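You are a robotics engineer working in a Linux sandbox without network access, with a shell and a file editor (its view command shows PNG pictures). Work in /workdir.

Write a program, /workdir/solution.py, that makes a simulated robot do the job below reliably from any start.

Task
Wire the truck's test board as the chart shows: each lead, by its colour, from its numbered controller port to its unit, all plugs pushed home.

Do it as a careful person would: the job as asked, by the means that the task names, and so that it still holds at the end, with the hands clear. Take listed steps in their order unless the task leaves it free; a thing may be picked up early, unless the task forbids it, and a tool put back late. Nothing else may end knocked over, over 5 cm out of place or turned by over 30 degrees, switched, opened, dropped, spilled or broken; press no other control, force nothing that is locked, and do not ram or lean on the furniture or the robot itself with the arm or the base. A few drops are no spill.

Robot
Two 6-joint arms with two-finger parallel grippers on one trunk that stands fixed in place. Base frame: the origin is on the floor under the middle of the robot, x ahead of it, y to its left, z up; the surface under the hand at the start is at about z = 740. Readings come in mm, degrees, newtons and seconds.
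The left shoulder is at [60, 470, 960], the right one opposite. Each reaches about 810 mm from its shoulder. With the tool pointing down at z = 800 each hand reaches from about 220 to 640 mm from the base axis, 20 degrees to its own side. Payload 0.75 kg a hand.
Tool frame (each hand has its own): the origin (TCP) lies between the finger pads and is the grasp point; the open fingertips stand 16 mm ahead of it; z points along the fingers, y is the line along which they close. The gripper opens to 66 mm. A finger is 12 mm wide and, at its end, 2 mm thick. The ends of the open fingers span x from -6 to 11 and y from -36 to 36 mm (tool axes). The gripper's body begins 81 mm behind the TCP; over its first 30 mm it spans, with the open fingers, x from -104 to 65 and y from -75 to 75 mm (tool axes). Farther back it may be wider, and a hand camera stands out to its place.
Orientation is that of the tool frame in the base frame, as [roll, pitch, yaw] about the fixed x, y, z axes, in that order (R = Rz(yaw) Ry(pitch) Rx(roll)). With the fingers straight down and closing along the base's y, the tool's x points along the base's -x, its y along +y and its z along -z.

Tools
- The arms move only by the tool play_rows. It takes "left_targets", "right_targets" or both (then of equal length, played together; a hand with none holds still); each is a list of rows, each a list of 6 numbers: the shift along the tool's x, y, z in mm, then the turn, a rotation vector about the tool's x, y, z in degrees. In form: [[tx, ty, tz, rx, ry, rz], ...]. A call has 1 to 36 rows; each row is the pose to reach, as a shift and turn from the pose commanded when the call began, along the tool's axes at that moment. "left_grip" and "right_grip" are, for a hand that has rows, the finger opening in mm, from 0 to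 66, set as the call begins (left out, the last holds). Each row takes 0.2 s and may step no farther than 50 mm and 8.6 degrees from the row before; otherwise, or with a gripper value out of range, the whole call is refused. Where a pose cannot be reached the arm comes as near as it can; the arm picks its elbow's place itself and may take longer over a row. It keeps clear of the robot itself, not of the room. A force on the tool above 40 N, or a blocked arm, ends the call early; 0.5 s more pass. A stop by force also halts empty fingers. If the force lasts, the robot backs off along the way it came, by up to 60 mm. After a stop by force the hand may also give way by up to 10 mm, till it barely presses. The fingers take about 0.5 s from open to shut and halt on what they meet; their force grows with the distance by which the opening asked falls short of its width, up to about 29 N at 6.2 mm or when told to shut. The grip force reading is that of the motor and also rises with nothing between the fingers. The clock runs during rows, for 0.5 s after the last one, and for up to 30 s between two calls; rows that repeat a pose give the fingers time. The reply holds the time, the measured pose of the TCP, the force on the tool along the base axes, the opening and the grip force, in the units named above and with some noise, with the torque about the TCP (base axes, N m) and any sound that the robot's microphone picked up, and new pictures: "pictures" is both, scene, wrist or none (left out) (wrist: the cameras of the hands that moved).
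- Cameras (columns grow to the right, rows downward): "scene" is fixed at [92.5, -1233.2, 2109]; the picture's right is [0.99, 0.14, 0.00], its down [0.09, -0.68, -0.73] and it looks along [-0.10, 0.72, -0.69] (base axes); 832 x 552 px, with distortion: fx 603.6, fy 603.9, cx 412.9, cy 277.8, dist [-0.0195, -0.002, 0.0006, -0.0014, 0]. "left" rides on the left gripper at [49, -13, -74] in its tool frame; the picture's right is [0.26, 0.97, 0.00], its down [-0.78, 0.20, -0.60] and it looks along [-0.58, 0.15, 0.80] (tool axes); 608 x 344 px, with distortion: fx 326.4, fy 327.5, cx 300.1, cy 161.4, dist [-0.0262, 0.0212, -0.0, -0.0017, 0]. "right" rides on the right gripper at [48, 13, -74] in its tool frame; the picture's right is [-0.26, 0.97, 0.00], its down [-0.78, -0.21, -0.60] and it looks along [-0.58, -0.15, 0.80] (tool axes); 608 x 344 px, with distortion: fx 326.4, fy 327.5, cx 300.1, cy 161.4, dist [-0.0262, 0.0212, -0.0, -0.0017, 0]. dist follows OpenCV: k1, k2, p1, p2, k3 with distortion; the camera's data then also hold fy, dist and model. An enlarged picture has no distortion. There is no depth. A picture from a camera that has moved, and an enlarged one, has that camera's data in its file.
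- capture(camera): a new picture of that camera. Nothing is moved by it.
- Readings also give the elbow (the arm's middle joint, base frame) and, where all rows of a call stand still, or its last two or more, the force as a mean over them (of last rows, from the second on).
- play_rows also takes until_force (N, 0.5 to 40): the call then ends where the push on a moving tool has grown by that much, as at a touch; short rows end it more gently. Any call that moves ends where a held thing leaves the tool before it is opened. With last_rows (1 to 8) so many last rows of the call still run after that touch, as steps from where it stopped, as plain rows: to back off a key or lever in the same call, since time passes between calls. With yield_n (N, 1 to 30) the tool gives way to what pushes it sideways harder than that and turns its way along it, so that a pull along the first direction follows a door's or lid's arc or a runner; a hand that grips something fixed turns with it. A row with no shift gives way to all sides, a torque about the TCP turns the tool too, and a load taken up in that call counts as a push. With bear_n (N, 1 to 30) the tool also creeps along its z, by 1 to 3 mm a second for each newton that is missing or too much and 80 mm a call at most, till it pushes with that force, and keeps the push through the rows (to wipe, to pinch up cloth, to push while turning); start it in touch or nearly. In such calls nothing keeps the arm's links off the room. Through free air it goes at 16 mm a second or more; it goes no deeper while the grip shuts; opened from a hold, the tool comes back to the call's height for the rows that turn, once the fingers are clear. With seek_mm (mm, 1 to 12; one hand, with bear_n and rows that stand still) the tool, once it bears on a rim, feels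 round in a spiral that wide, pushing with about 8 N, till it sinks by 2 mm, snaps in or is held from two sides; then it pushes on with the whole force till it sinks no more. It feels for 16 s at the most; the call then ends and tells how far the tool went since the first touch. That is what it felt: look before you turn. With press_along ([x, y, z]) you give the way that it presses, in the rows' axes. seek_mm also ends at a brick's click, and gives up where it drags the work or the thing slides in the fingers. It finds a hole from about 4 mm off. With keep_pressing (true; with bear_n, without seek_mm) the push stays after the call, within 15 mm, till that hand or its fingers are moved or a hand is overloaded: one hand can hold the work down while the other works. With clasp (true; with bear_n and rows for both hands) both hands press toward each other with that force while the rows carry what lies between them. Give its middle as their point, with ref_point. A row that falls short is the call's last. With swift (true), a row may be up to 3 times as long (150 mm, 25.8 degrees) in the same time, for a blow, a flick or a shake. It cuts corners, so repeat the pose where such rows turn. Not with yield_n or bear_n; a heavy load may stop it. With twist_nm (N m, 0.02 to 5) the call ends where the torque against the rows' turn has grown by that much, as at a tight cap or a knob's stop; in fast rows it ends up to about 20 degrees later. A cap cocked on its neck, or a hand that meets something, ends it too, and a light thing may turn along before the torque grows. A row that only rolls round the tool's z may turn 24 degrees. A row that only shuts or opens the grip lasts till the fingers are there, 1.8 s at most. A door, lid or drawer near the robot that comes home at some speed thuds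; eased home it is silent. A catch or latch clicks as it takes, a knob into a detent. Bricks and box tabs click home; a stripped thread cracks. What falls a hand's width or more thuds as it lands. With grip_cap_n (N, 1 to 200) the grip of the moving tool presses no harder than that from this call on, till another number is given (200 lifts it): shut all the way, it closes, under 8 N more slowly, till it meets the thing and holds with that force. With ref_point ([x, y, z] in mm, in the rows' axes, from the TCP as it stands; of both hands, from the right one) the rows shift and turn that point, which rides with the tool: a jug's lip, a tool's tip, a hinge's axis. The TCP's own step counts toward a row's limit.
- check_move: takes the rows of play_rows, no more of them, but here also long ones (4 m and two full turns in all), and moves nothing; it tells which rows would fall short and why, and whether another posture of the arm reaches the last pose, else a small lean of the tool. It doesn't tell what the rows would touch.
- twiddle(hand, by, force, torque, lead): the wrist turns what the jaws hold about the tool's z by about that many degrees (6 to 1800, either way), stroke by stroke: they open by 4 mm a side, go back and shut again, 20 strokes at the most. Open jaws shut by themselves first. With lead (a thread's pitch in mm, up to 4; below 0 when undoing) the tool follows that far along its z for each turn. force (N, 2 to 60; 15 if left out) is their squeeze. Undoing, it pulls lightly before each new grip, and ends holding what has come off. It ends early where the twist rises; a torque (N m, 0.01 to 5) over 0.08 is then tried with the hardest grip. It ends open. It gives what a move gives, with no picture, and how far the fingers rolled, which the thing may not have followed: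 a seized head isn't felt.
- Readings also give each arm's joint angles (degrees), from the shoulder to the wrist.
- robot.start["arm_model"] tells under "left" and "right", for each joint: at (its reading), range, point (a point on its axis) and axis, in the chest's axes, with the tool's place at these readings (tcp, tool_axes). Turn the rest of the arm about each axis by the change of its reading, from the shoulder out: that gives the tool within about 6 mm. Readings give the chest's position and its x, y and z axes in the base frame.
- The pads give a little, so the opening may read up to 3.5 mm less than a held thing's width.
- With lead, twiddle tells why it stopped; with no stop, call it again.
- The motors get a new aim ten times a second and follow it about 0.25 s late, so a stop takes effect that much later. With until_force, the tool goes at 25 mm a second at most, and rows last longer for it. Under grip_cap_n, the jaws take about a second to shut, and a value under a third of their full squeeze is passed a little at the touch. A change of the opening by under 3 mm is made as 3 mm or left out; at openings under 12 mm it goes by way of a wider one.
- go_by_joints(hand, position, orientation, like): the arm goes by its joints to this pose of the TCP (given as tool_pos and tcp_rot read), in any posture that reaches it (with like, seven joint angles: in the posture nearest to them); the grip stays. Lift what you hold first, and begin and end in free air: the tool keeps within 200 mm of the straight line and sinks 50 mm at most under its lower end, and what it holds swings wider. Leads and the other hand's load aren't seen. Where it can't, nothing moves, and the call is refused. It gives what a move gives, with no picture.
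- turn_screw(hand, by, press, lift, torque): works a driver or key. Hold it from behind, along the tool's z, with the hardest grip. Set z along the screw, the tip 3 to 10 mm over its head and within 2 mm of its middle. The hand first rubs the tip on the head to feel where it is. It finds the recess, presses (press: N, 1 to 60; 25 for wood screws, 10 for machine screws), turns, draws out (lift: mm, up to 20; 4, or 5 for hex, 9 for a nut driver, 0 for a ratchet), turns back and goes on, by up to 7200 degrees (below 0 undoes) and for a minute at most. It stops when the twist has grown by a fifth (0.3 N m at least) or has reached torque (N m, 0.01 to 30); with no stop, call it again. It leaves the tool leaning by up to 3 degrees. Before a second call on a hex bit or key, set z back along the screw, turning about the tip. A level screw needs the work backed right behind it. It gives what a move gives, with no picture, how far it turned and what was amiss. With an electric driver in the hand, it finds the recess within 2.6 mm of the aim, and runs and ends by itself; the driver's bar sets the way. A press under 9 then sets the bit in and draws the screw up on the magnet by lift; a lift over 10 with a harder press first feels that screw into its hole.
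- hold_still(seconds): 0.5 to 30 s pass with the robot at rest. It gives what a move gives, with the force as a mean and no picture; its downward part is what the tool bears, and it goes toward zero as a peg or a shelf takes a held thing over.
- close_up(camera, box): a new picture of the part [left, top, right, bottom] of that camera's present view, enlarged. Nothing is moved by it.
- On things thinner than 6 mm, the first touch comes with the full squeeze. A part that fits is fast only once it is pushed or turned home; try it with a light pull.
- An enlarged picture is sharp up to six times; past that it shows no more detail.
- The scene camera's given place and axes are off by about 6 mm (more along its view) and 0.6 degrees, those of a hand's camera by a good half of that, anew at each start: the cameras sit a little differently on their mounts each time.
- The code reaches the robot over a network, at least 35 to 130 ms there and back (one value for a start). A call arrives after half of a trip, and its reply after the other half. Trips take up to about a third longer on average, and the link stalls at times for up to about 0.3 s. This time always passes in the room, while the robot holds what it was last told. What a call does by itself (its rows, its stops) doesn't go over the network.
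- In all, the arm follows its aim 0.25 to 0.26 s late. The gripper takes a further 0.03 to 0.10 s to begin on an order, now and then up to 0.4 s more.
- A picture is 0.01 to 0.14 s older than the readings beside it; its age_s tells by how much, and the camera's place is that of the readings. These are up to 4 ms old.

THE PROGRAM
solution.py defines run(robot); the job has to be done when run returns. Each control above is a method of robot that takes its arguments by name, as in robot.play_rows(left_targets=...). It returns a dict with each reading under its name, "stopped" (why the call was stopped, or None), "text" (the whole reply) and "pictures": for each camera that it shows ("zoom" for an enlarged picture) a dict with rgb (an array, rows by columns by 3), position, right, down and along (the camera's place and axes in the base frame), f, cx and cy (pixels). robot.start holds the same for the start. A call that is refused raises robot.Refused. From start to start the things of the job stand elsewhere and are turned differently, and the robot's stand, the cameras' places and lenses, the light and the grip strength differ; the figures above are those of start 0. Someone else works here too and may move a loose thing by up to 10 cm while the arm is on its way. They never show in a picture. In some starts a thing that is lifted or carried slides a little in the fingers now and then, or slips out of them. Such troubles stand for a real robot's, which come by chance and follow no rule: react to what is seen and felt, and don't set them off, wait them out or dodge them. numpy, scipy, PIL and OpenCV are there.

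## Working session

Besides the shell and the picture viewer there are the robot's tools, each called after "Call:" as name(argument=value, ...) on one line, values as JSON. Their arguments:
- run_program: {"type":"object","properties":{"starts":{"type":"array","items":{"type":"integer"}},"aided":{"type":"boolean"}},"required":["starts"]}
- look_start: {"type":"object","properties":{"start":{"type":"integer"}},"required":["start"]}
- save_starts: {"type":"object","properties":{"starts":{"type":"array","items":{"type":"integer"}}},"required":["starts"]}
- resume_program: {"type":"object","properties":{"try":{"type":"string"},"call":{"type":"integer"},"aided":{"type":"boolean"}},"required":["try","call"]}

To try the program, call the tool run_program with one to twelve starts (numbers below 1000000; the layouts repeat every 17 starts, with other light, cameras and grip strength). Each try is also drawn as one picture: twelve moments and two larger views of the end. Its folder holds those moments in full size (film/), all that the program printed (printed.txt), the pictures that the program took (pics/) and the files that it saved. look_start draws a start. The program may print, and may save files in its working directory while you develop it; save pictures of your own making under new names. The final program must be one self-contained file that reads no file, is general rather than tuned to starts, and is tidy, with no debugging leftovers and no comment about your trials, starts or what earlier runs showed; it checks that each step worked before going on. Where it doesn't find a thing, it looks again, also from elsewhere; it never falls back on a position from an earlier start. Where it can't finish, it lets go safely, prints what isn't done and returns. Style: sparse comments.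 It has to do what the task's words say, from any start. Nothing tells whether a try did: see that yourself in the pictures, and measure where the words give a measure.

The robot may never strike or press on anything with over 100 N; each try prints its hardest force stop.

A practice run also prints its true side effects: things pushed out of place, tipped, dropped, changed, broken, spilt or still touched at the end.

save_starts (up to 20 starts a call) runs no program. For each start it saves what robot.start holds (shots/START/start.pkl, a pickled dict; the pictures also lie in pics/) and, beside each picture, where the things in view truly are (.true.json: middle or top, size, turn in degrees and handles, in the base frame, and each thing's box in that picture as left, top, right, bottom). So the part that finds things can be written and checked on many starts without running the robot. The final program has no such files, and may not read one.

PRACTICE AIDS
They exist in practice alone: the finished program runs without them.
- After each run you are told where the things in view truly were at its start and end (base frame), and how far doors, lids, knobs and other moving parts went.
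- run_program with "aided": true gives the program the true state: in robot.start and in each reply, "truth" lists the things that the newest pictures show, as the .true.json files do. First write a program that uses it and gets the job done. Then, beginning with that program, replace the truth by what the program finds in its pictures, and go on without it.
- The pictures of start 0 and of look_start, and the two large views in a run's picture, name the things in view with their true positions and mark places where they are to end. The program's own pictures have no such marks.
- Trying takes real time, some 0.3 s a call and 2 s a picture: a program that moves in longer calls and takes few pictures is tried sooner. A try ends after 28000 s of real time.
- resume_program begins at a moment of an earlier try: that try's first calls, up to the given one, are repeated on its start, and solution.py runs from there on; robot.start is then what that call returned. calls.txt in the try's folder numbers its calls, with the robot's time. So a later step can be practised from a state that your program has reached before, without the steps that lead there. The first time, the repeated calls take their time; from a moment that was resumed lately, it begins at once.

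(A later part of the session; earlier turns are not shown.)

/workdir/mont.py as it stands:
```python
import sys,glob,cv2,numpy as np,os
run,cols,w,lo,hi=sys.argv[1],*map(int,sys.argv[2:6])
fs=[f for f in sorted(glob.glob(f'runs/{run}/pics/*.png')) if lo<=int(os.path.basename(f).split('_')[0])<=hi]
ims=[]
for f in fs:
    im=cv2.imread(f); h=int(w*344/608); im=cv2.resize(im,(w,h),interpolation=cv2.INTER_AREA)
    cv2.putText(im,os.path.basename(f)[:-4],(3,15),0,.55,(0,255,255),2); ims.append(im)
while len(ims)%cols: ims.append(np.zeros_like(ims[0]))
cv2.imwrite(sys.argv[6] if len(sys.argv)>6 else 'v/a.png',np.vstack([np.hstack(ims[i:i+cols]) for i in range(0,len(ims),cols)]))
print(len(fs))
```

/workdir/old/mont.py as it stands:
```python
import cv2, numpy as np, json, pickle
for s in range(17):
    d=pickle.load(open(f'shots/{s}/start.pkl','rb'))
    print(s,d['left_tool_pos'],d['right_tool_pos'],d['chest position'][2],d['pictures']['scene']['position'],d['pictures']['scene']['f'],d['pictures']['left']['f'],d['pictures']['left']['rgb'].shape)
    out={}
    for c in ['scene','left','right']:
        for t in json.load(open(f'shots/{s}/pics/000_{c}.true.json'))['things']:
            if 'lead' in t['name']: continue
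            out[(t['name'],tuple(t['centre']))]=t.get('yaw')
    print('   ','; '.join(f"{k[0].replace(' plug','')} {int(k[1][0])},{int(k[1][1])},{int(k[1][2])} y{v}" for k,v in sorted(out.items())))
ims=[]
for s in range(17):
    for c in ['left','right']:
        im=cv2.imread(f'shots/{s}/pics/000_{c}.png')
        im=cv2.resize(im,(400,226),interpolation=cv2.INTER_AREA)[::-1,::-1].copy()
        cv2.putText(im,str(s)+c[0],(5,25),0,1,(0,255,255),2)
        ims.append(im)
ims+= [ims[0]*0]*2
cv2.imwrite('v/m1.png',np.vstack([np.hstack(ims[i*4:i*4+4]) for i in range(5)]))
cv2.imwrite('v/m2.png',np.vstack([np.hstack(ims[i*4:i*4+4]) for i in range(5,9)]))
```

View /workdir/v/a.png

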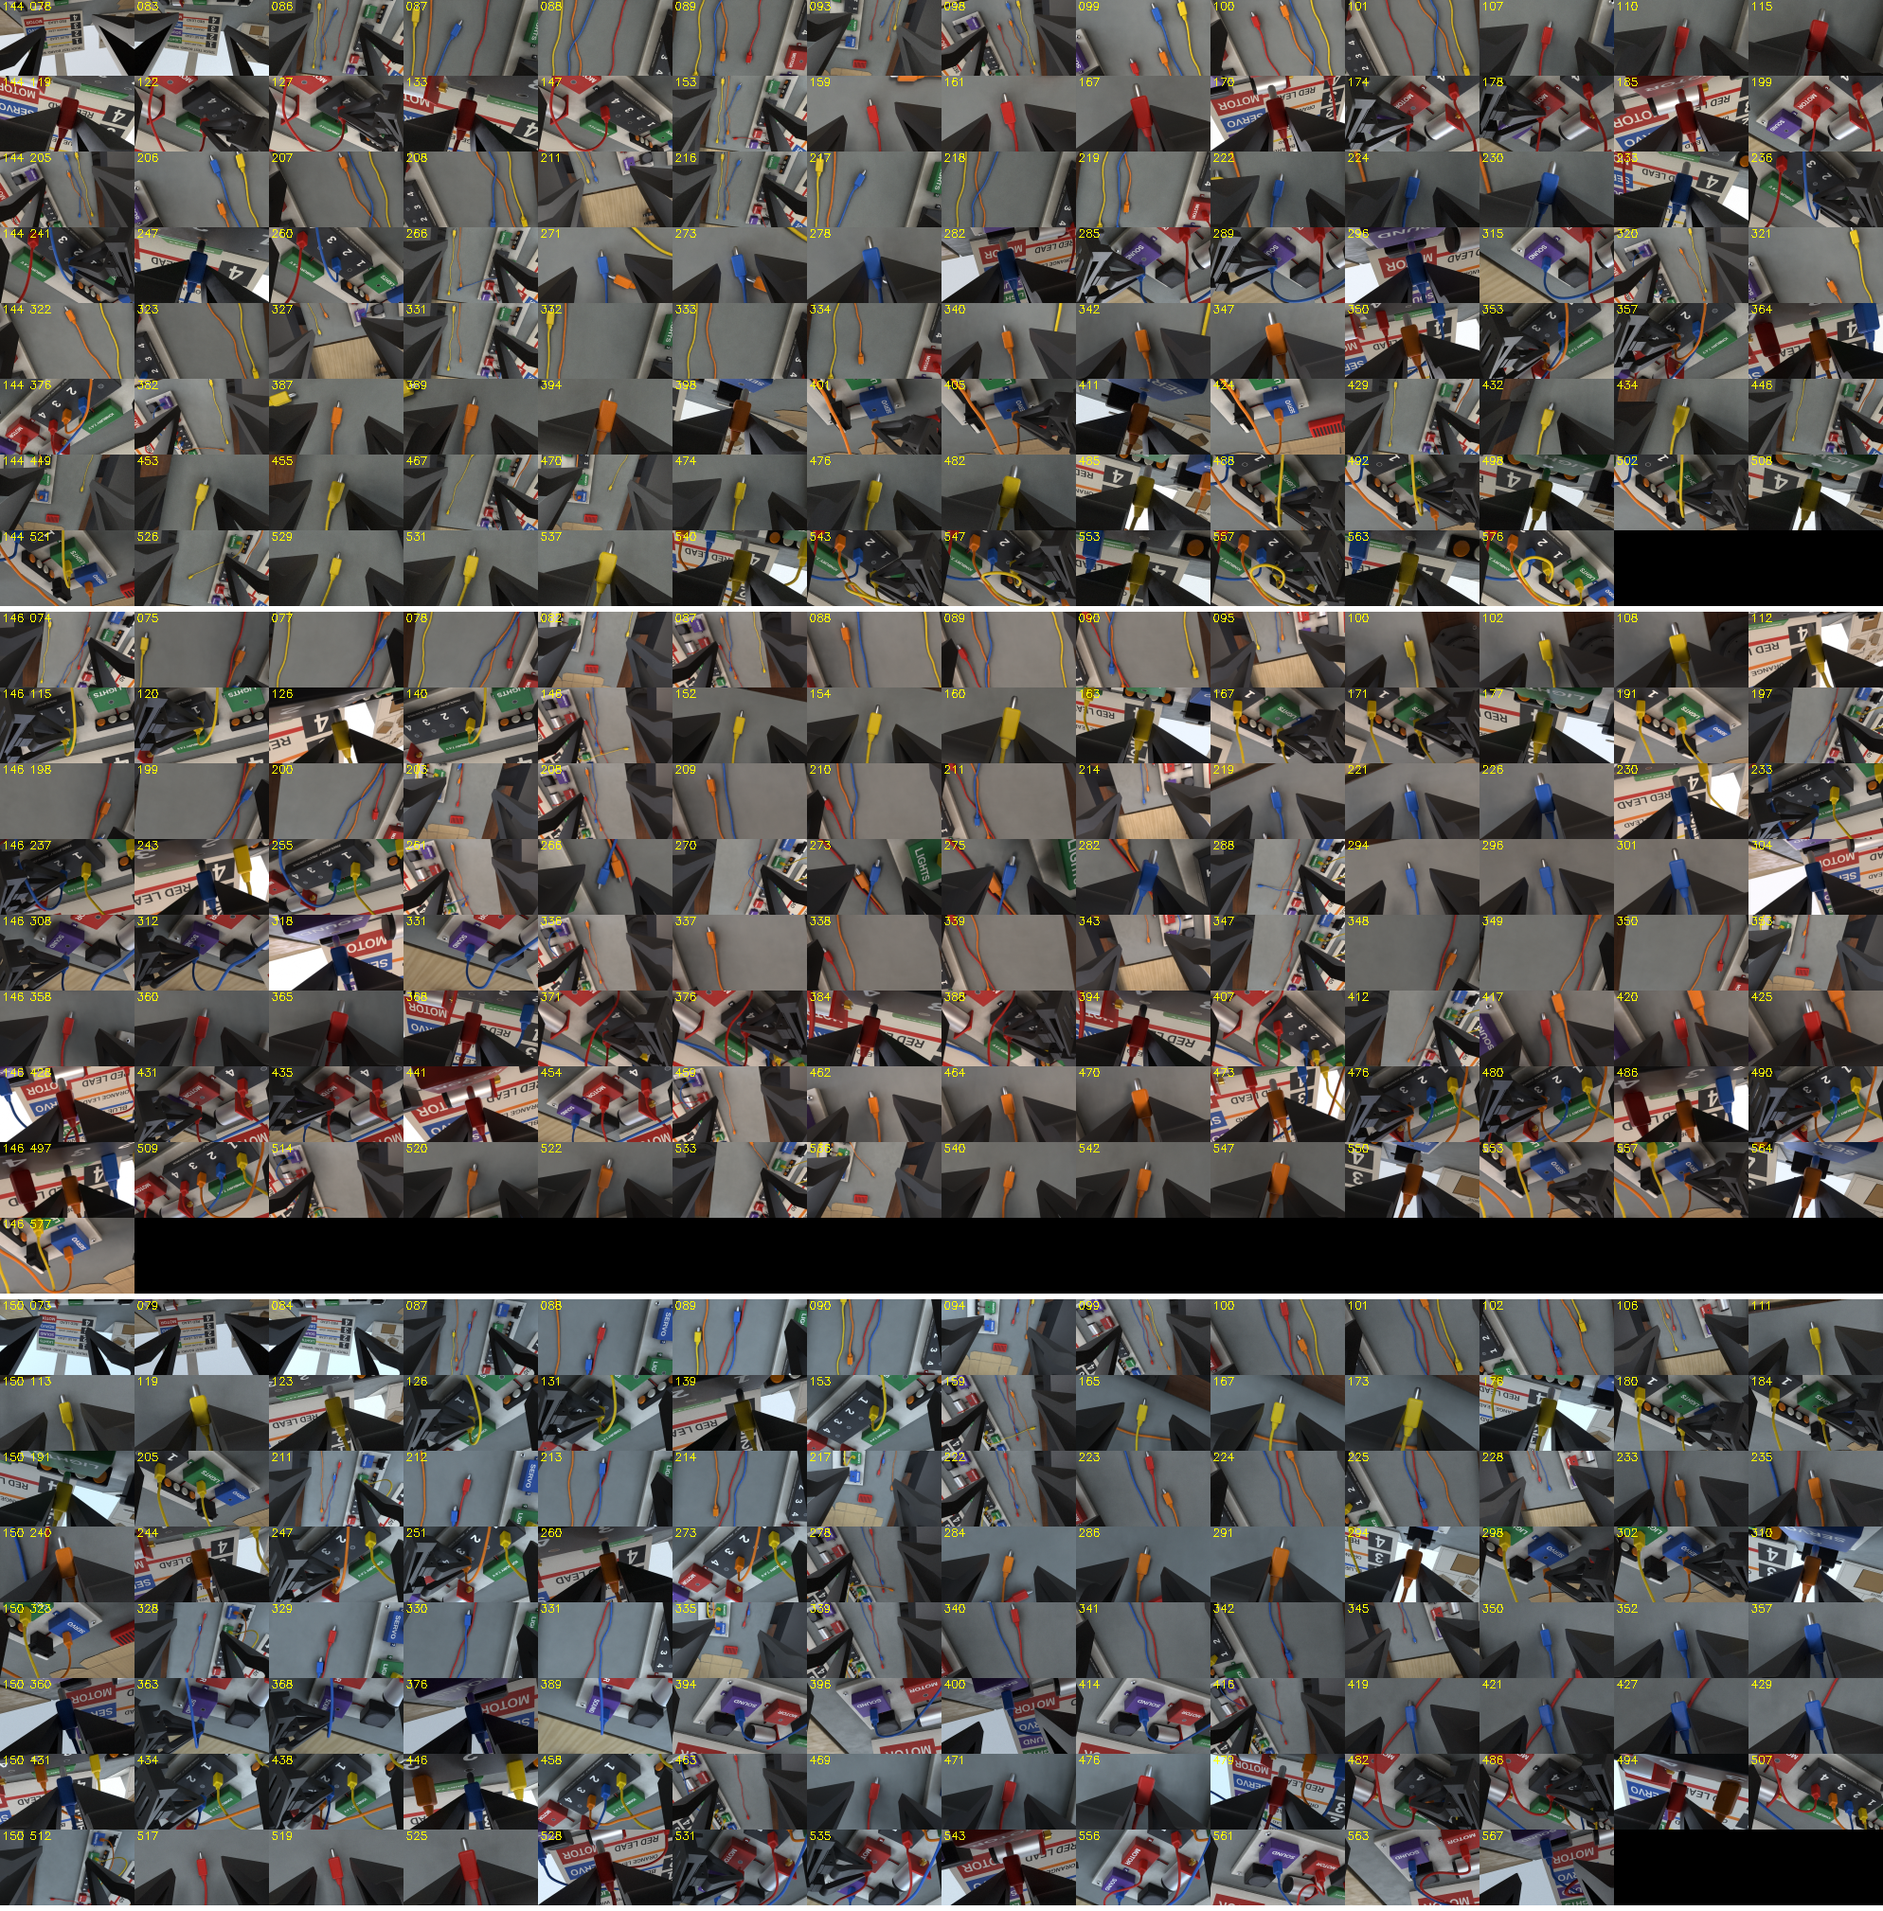

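View /workdir/v/b.png

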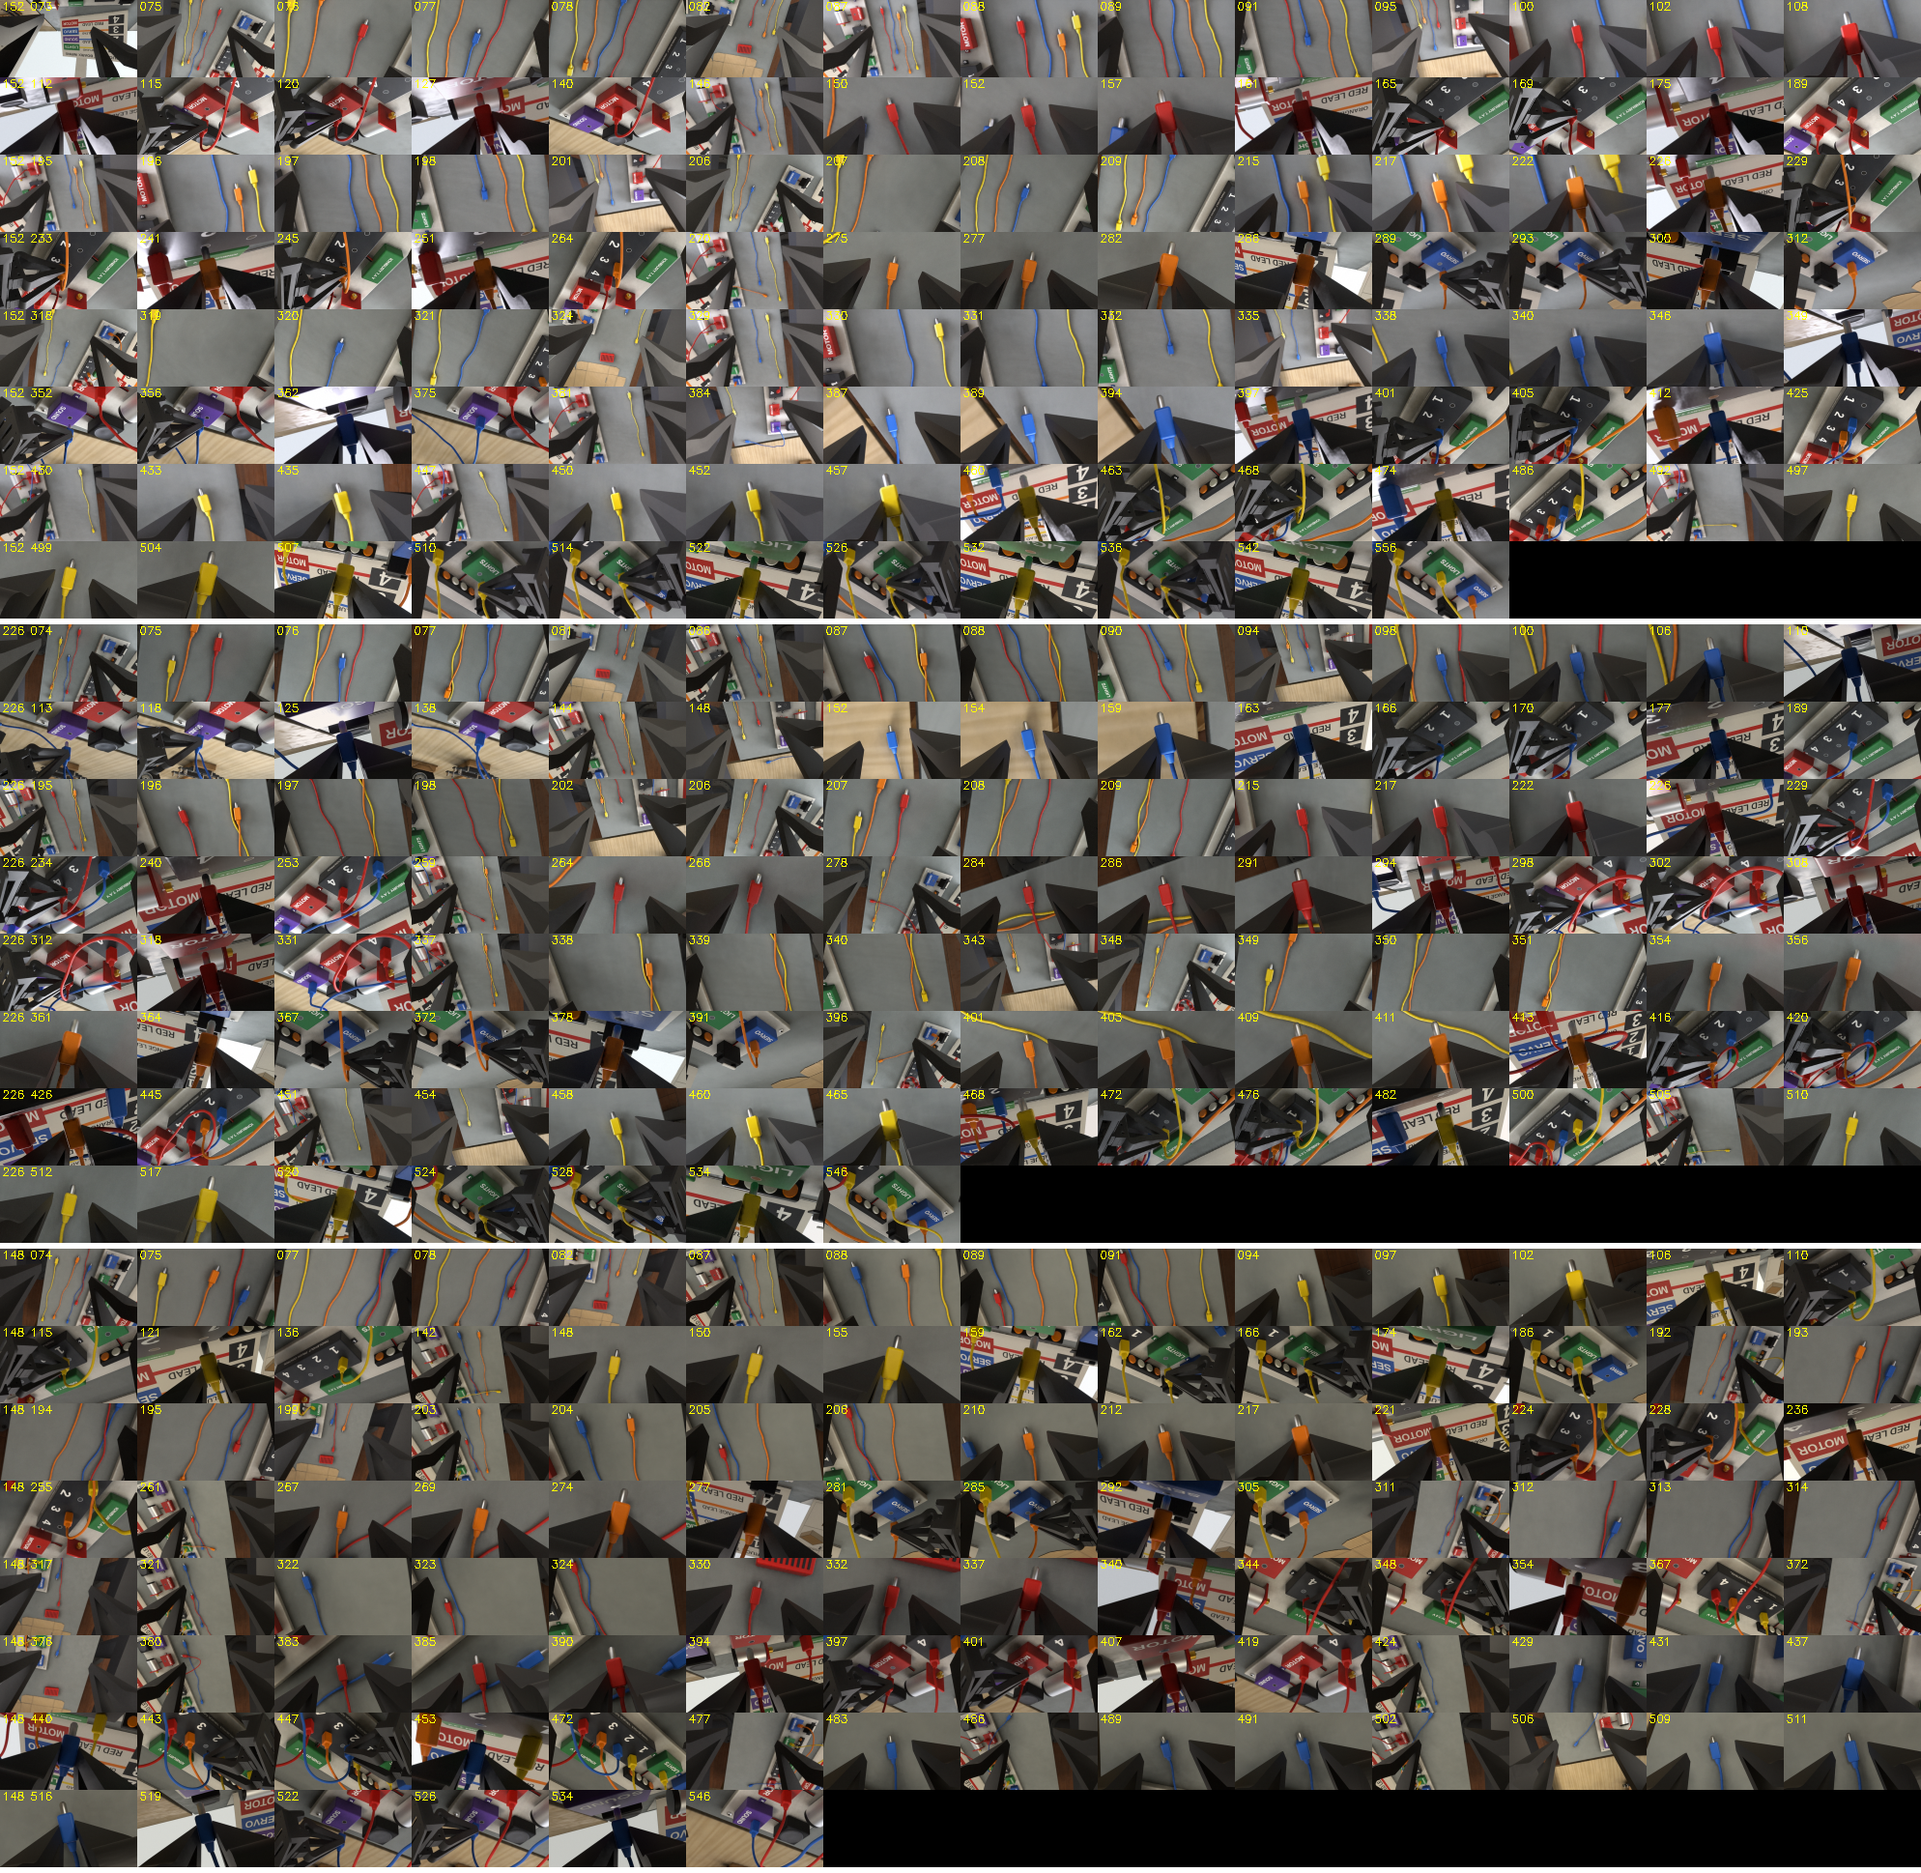

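View /workdir/v/c.png

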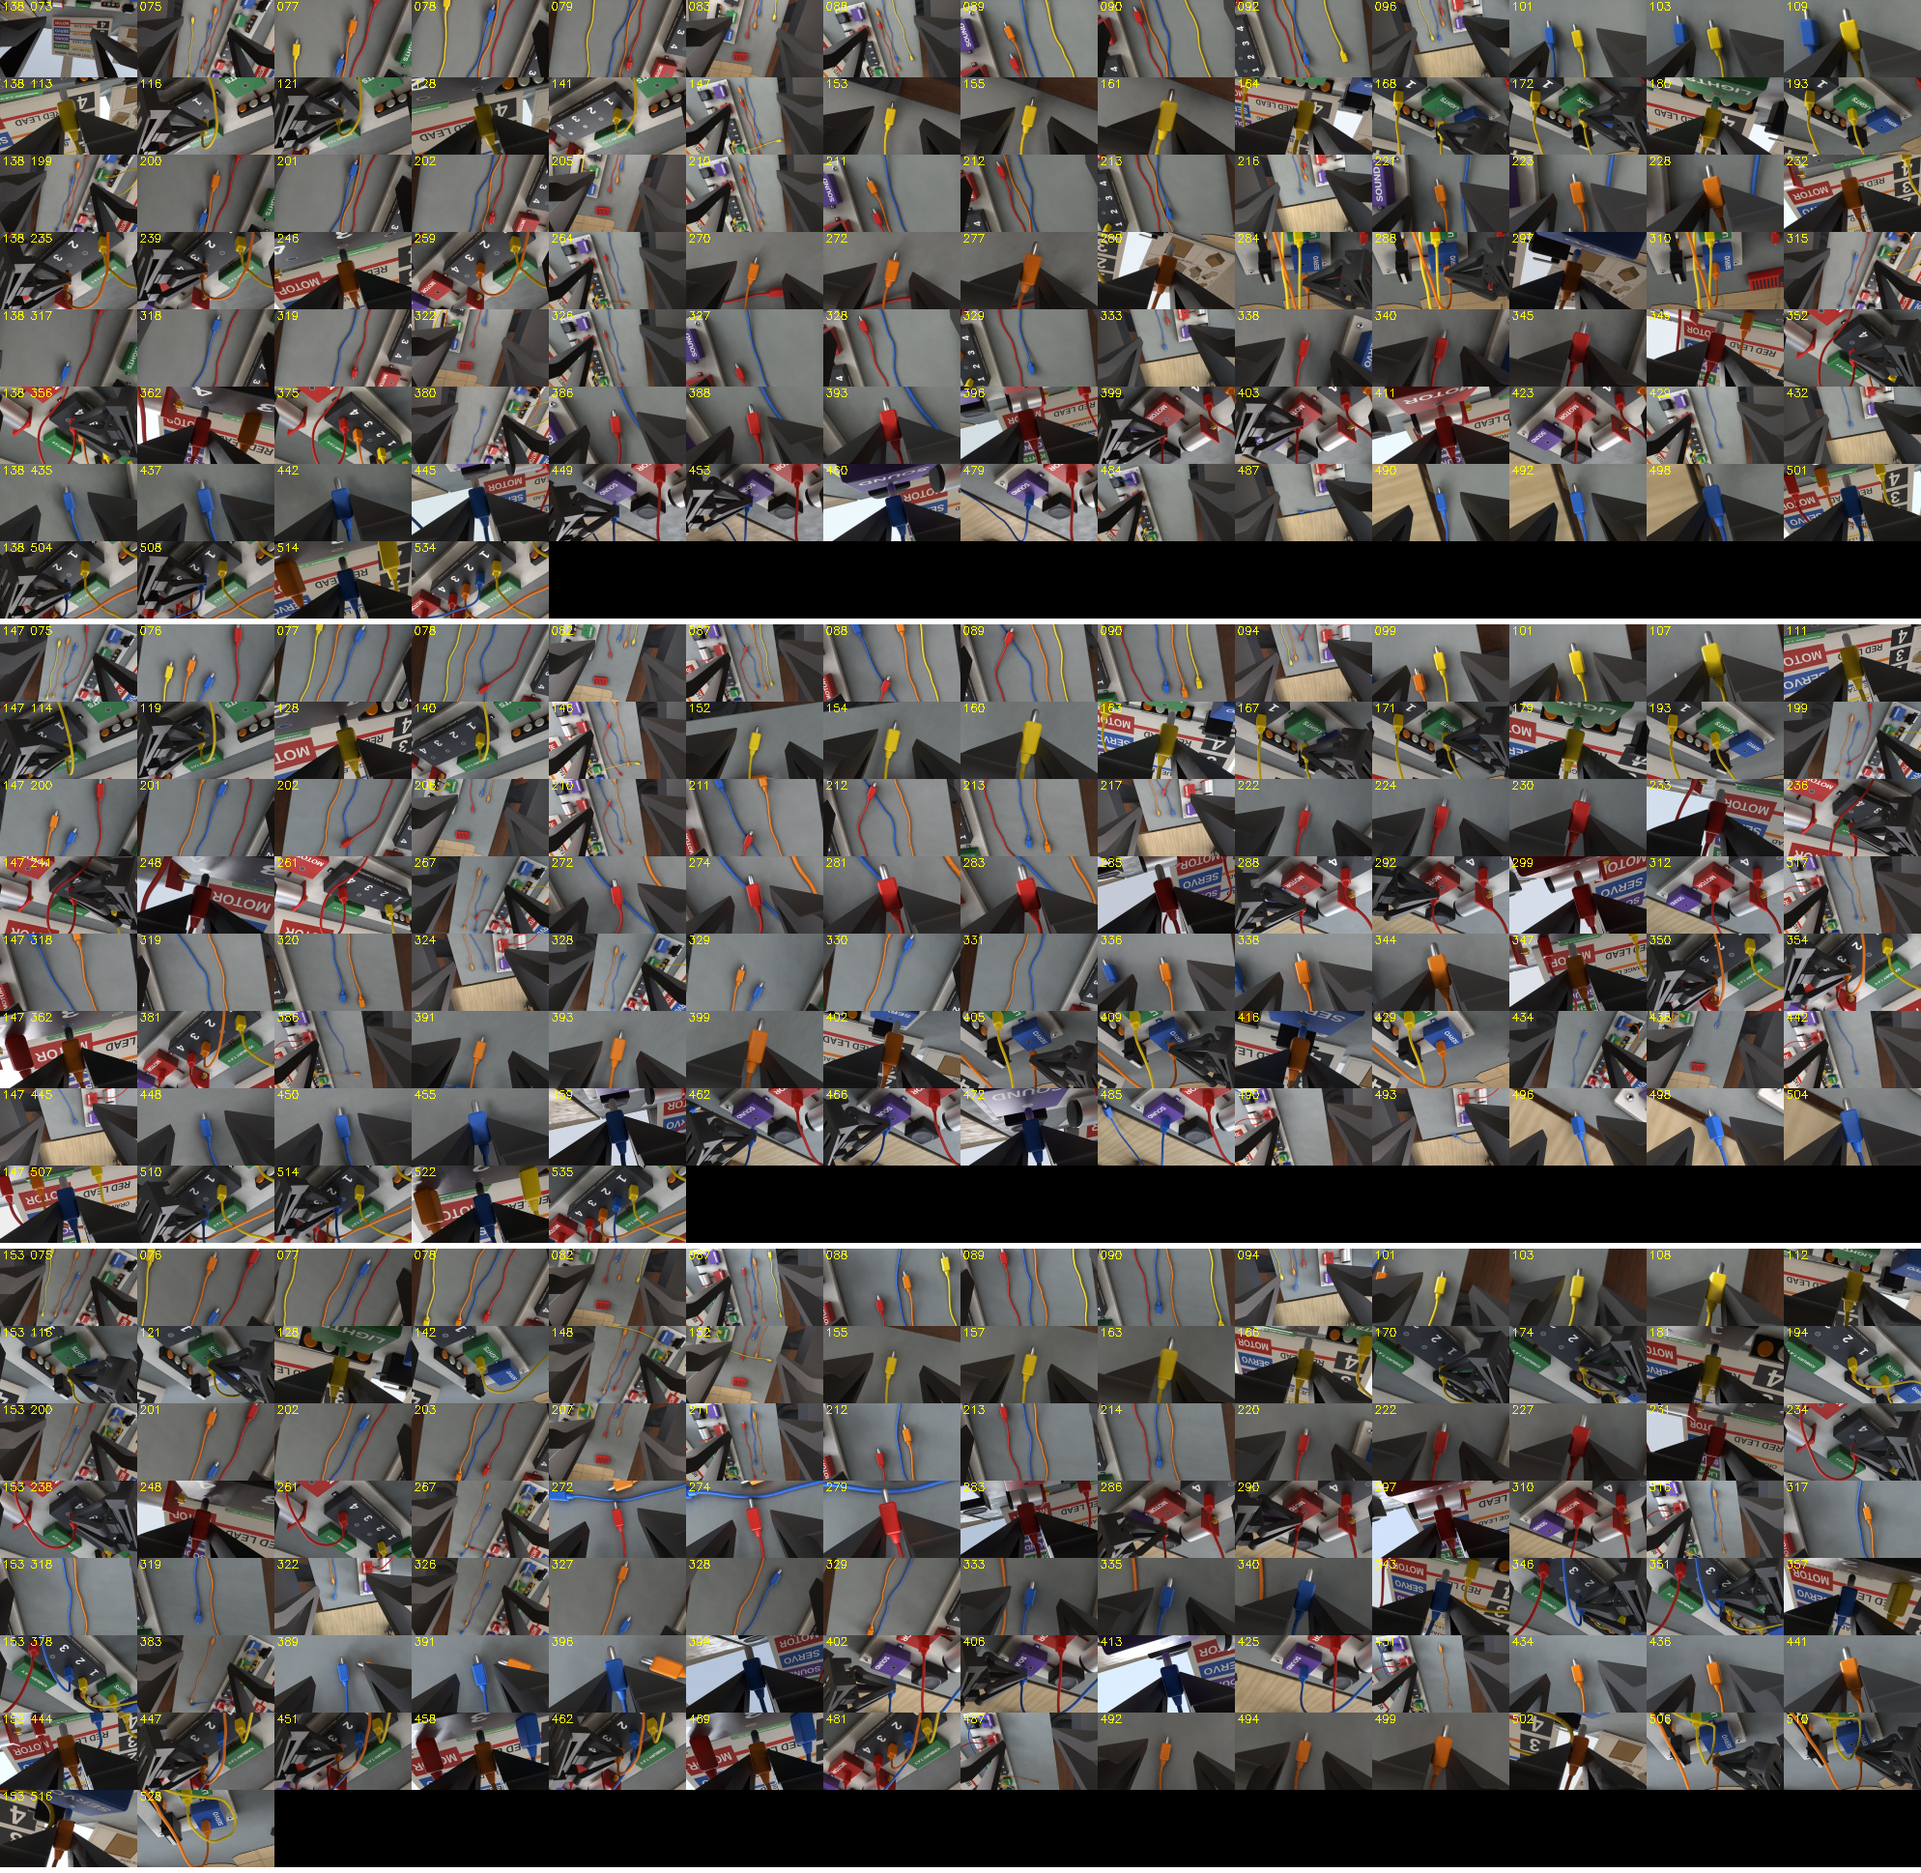

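View /workdir/v/d.png

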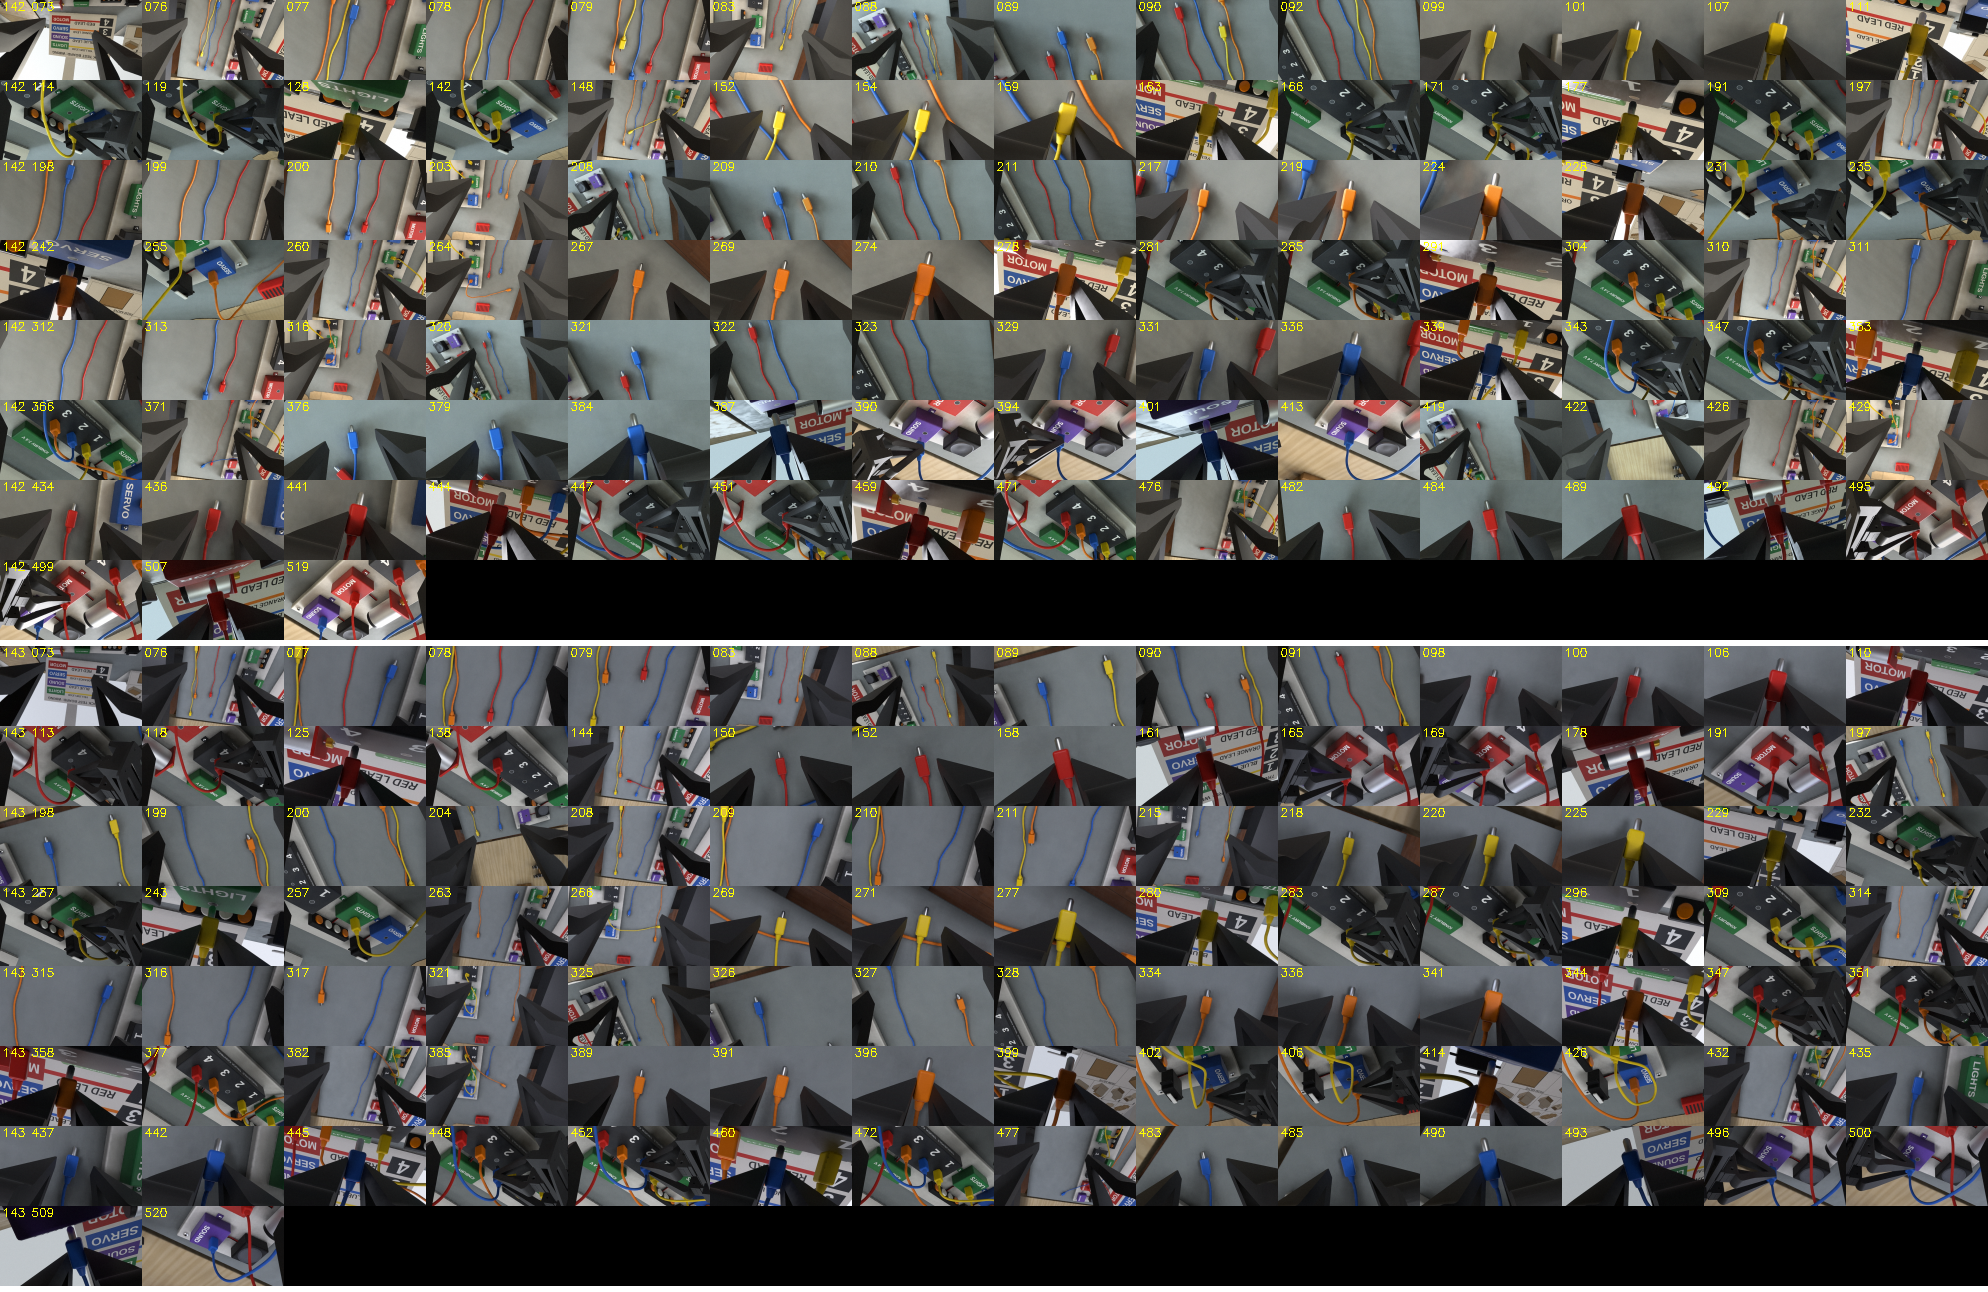

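```bash
cd /workdir && python mont.py 061_start146 3 560 261 301 v/a.png && python mont.py 061_start150 4 480 556 620 v/b.png && sed -n 252,272p runs/061_start146/calls.txt && sed -n 1345,1398p solution.py
```

```text
10
12
252 486.7 s play_rows
253 488.9 s play_rows
254 489.0 s close_up
255 490.6 s play_rows
256 490.7 s close_up
257 492.4 s play_rows
258 494.0 s play_rows
259 495.6 s play_rows
260 497.1 s play_rows
261 497.2 s close_up
262 499.1 s play_rows
263 504.9 s play_rows
264 505.1 s close_up
265 507.5 s play_rows
266 512.2 s play_rows
267 512.3 s close_up
268 513.9 s play_rows
269 515.5 s play_rows
270 517.2 s play_rows
271 517.3 s close_up
272 518.7 s play_rows
        """Lifts the hand into free air."""
        pose = arm.pose
        for inward in (0, .1, .25):
            shift = (arm.shoulder - pose[:3, 3]) * inward
            shift[2] = max(0, self.level + 190 - pose[2, 3])
            if arm.move(shifted(pose, shift)):
                return

    def approach(self, arm, plug, hold):
        """Brings the open fingers over a plug. Gives the plug as seen from there, or None."""
        self.park(self.other(arm))
        tool = self.grasp_pose(arm, plug, hold)
        above = [arm.inverse(shifted(tool, UP * (self.level + height - tool[2, 3])))
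                 for height in (185, 150, 115)]
        if not any(self.travel(arm, q, 66) for q in above if arm.strain(q) < np.inf):
            return None
        for height, gap in ((60, 44), (28, OPEN + 6)):
            tool = plug.pose @ inv(hold)
            ahead = tool[:3, 0] * (1, 1, 0) * max(0, .45 - tool[2, 0])
            if not arm.move(shifted(tool, height * (UP + ahead)), gap):
                return None
            plug = self.close_look(arm, plug)
            if plug is None or self.grasp_pose(arm, plug, hold) is None:
                return None
        return plug

    def take(self, move):
        """Picks a plug up. Gives its pose in the tool frame, or None with the hand in free air."""
        arm, socket, hold = move.arm, move.socket, held(*move.style)
        plug = self.approach(arm, move.plug, hold)
        if plug:
            tool = self.grasp_pose(arm, plug, hold)
            crowded = self.clutter(plug) > 0 or self.perched(plug)
            arm.move(shifted(tool, 12 * UP), OPEN, pace=8)
            for rise in (2, 4, 5.5) if self.clutter(plug) else (0,):
                arm.move(shifted(tool, rise * UP), pace=5, learn=False)
                arm.grip(0)
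                grasped, grip = arm.pose, None
                if not arm.empty:
                    arm.lift(15)
                    grip = inv(grasped) @ plug.pose
                    if socket is not None:
                        expected = hold @ frame((0, 0, tool[2, 3] - grasped[2, 3]))
                        grip = self.in_hand(arm, plug.colour, expected)
                        grip = grip if self.well_held(arm, grip, hold, socket) else None
                    if grip is not None and not (crowded and self.pinches(arm, plug.colour, grip)):
                        return grip
                    arm.move(grasped, pace=8, learn=False)
                arm.grip(OPEN)
                if grip is None:
                    break
                arm.lift(8)
        self.rise(arm)
        return None
```

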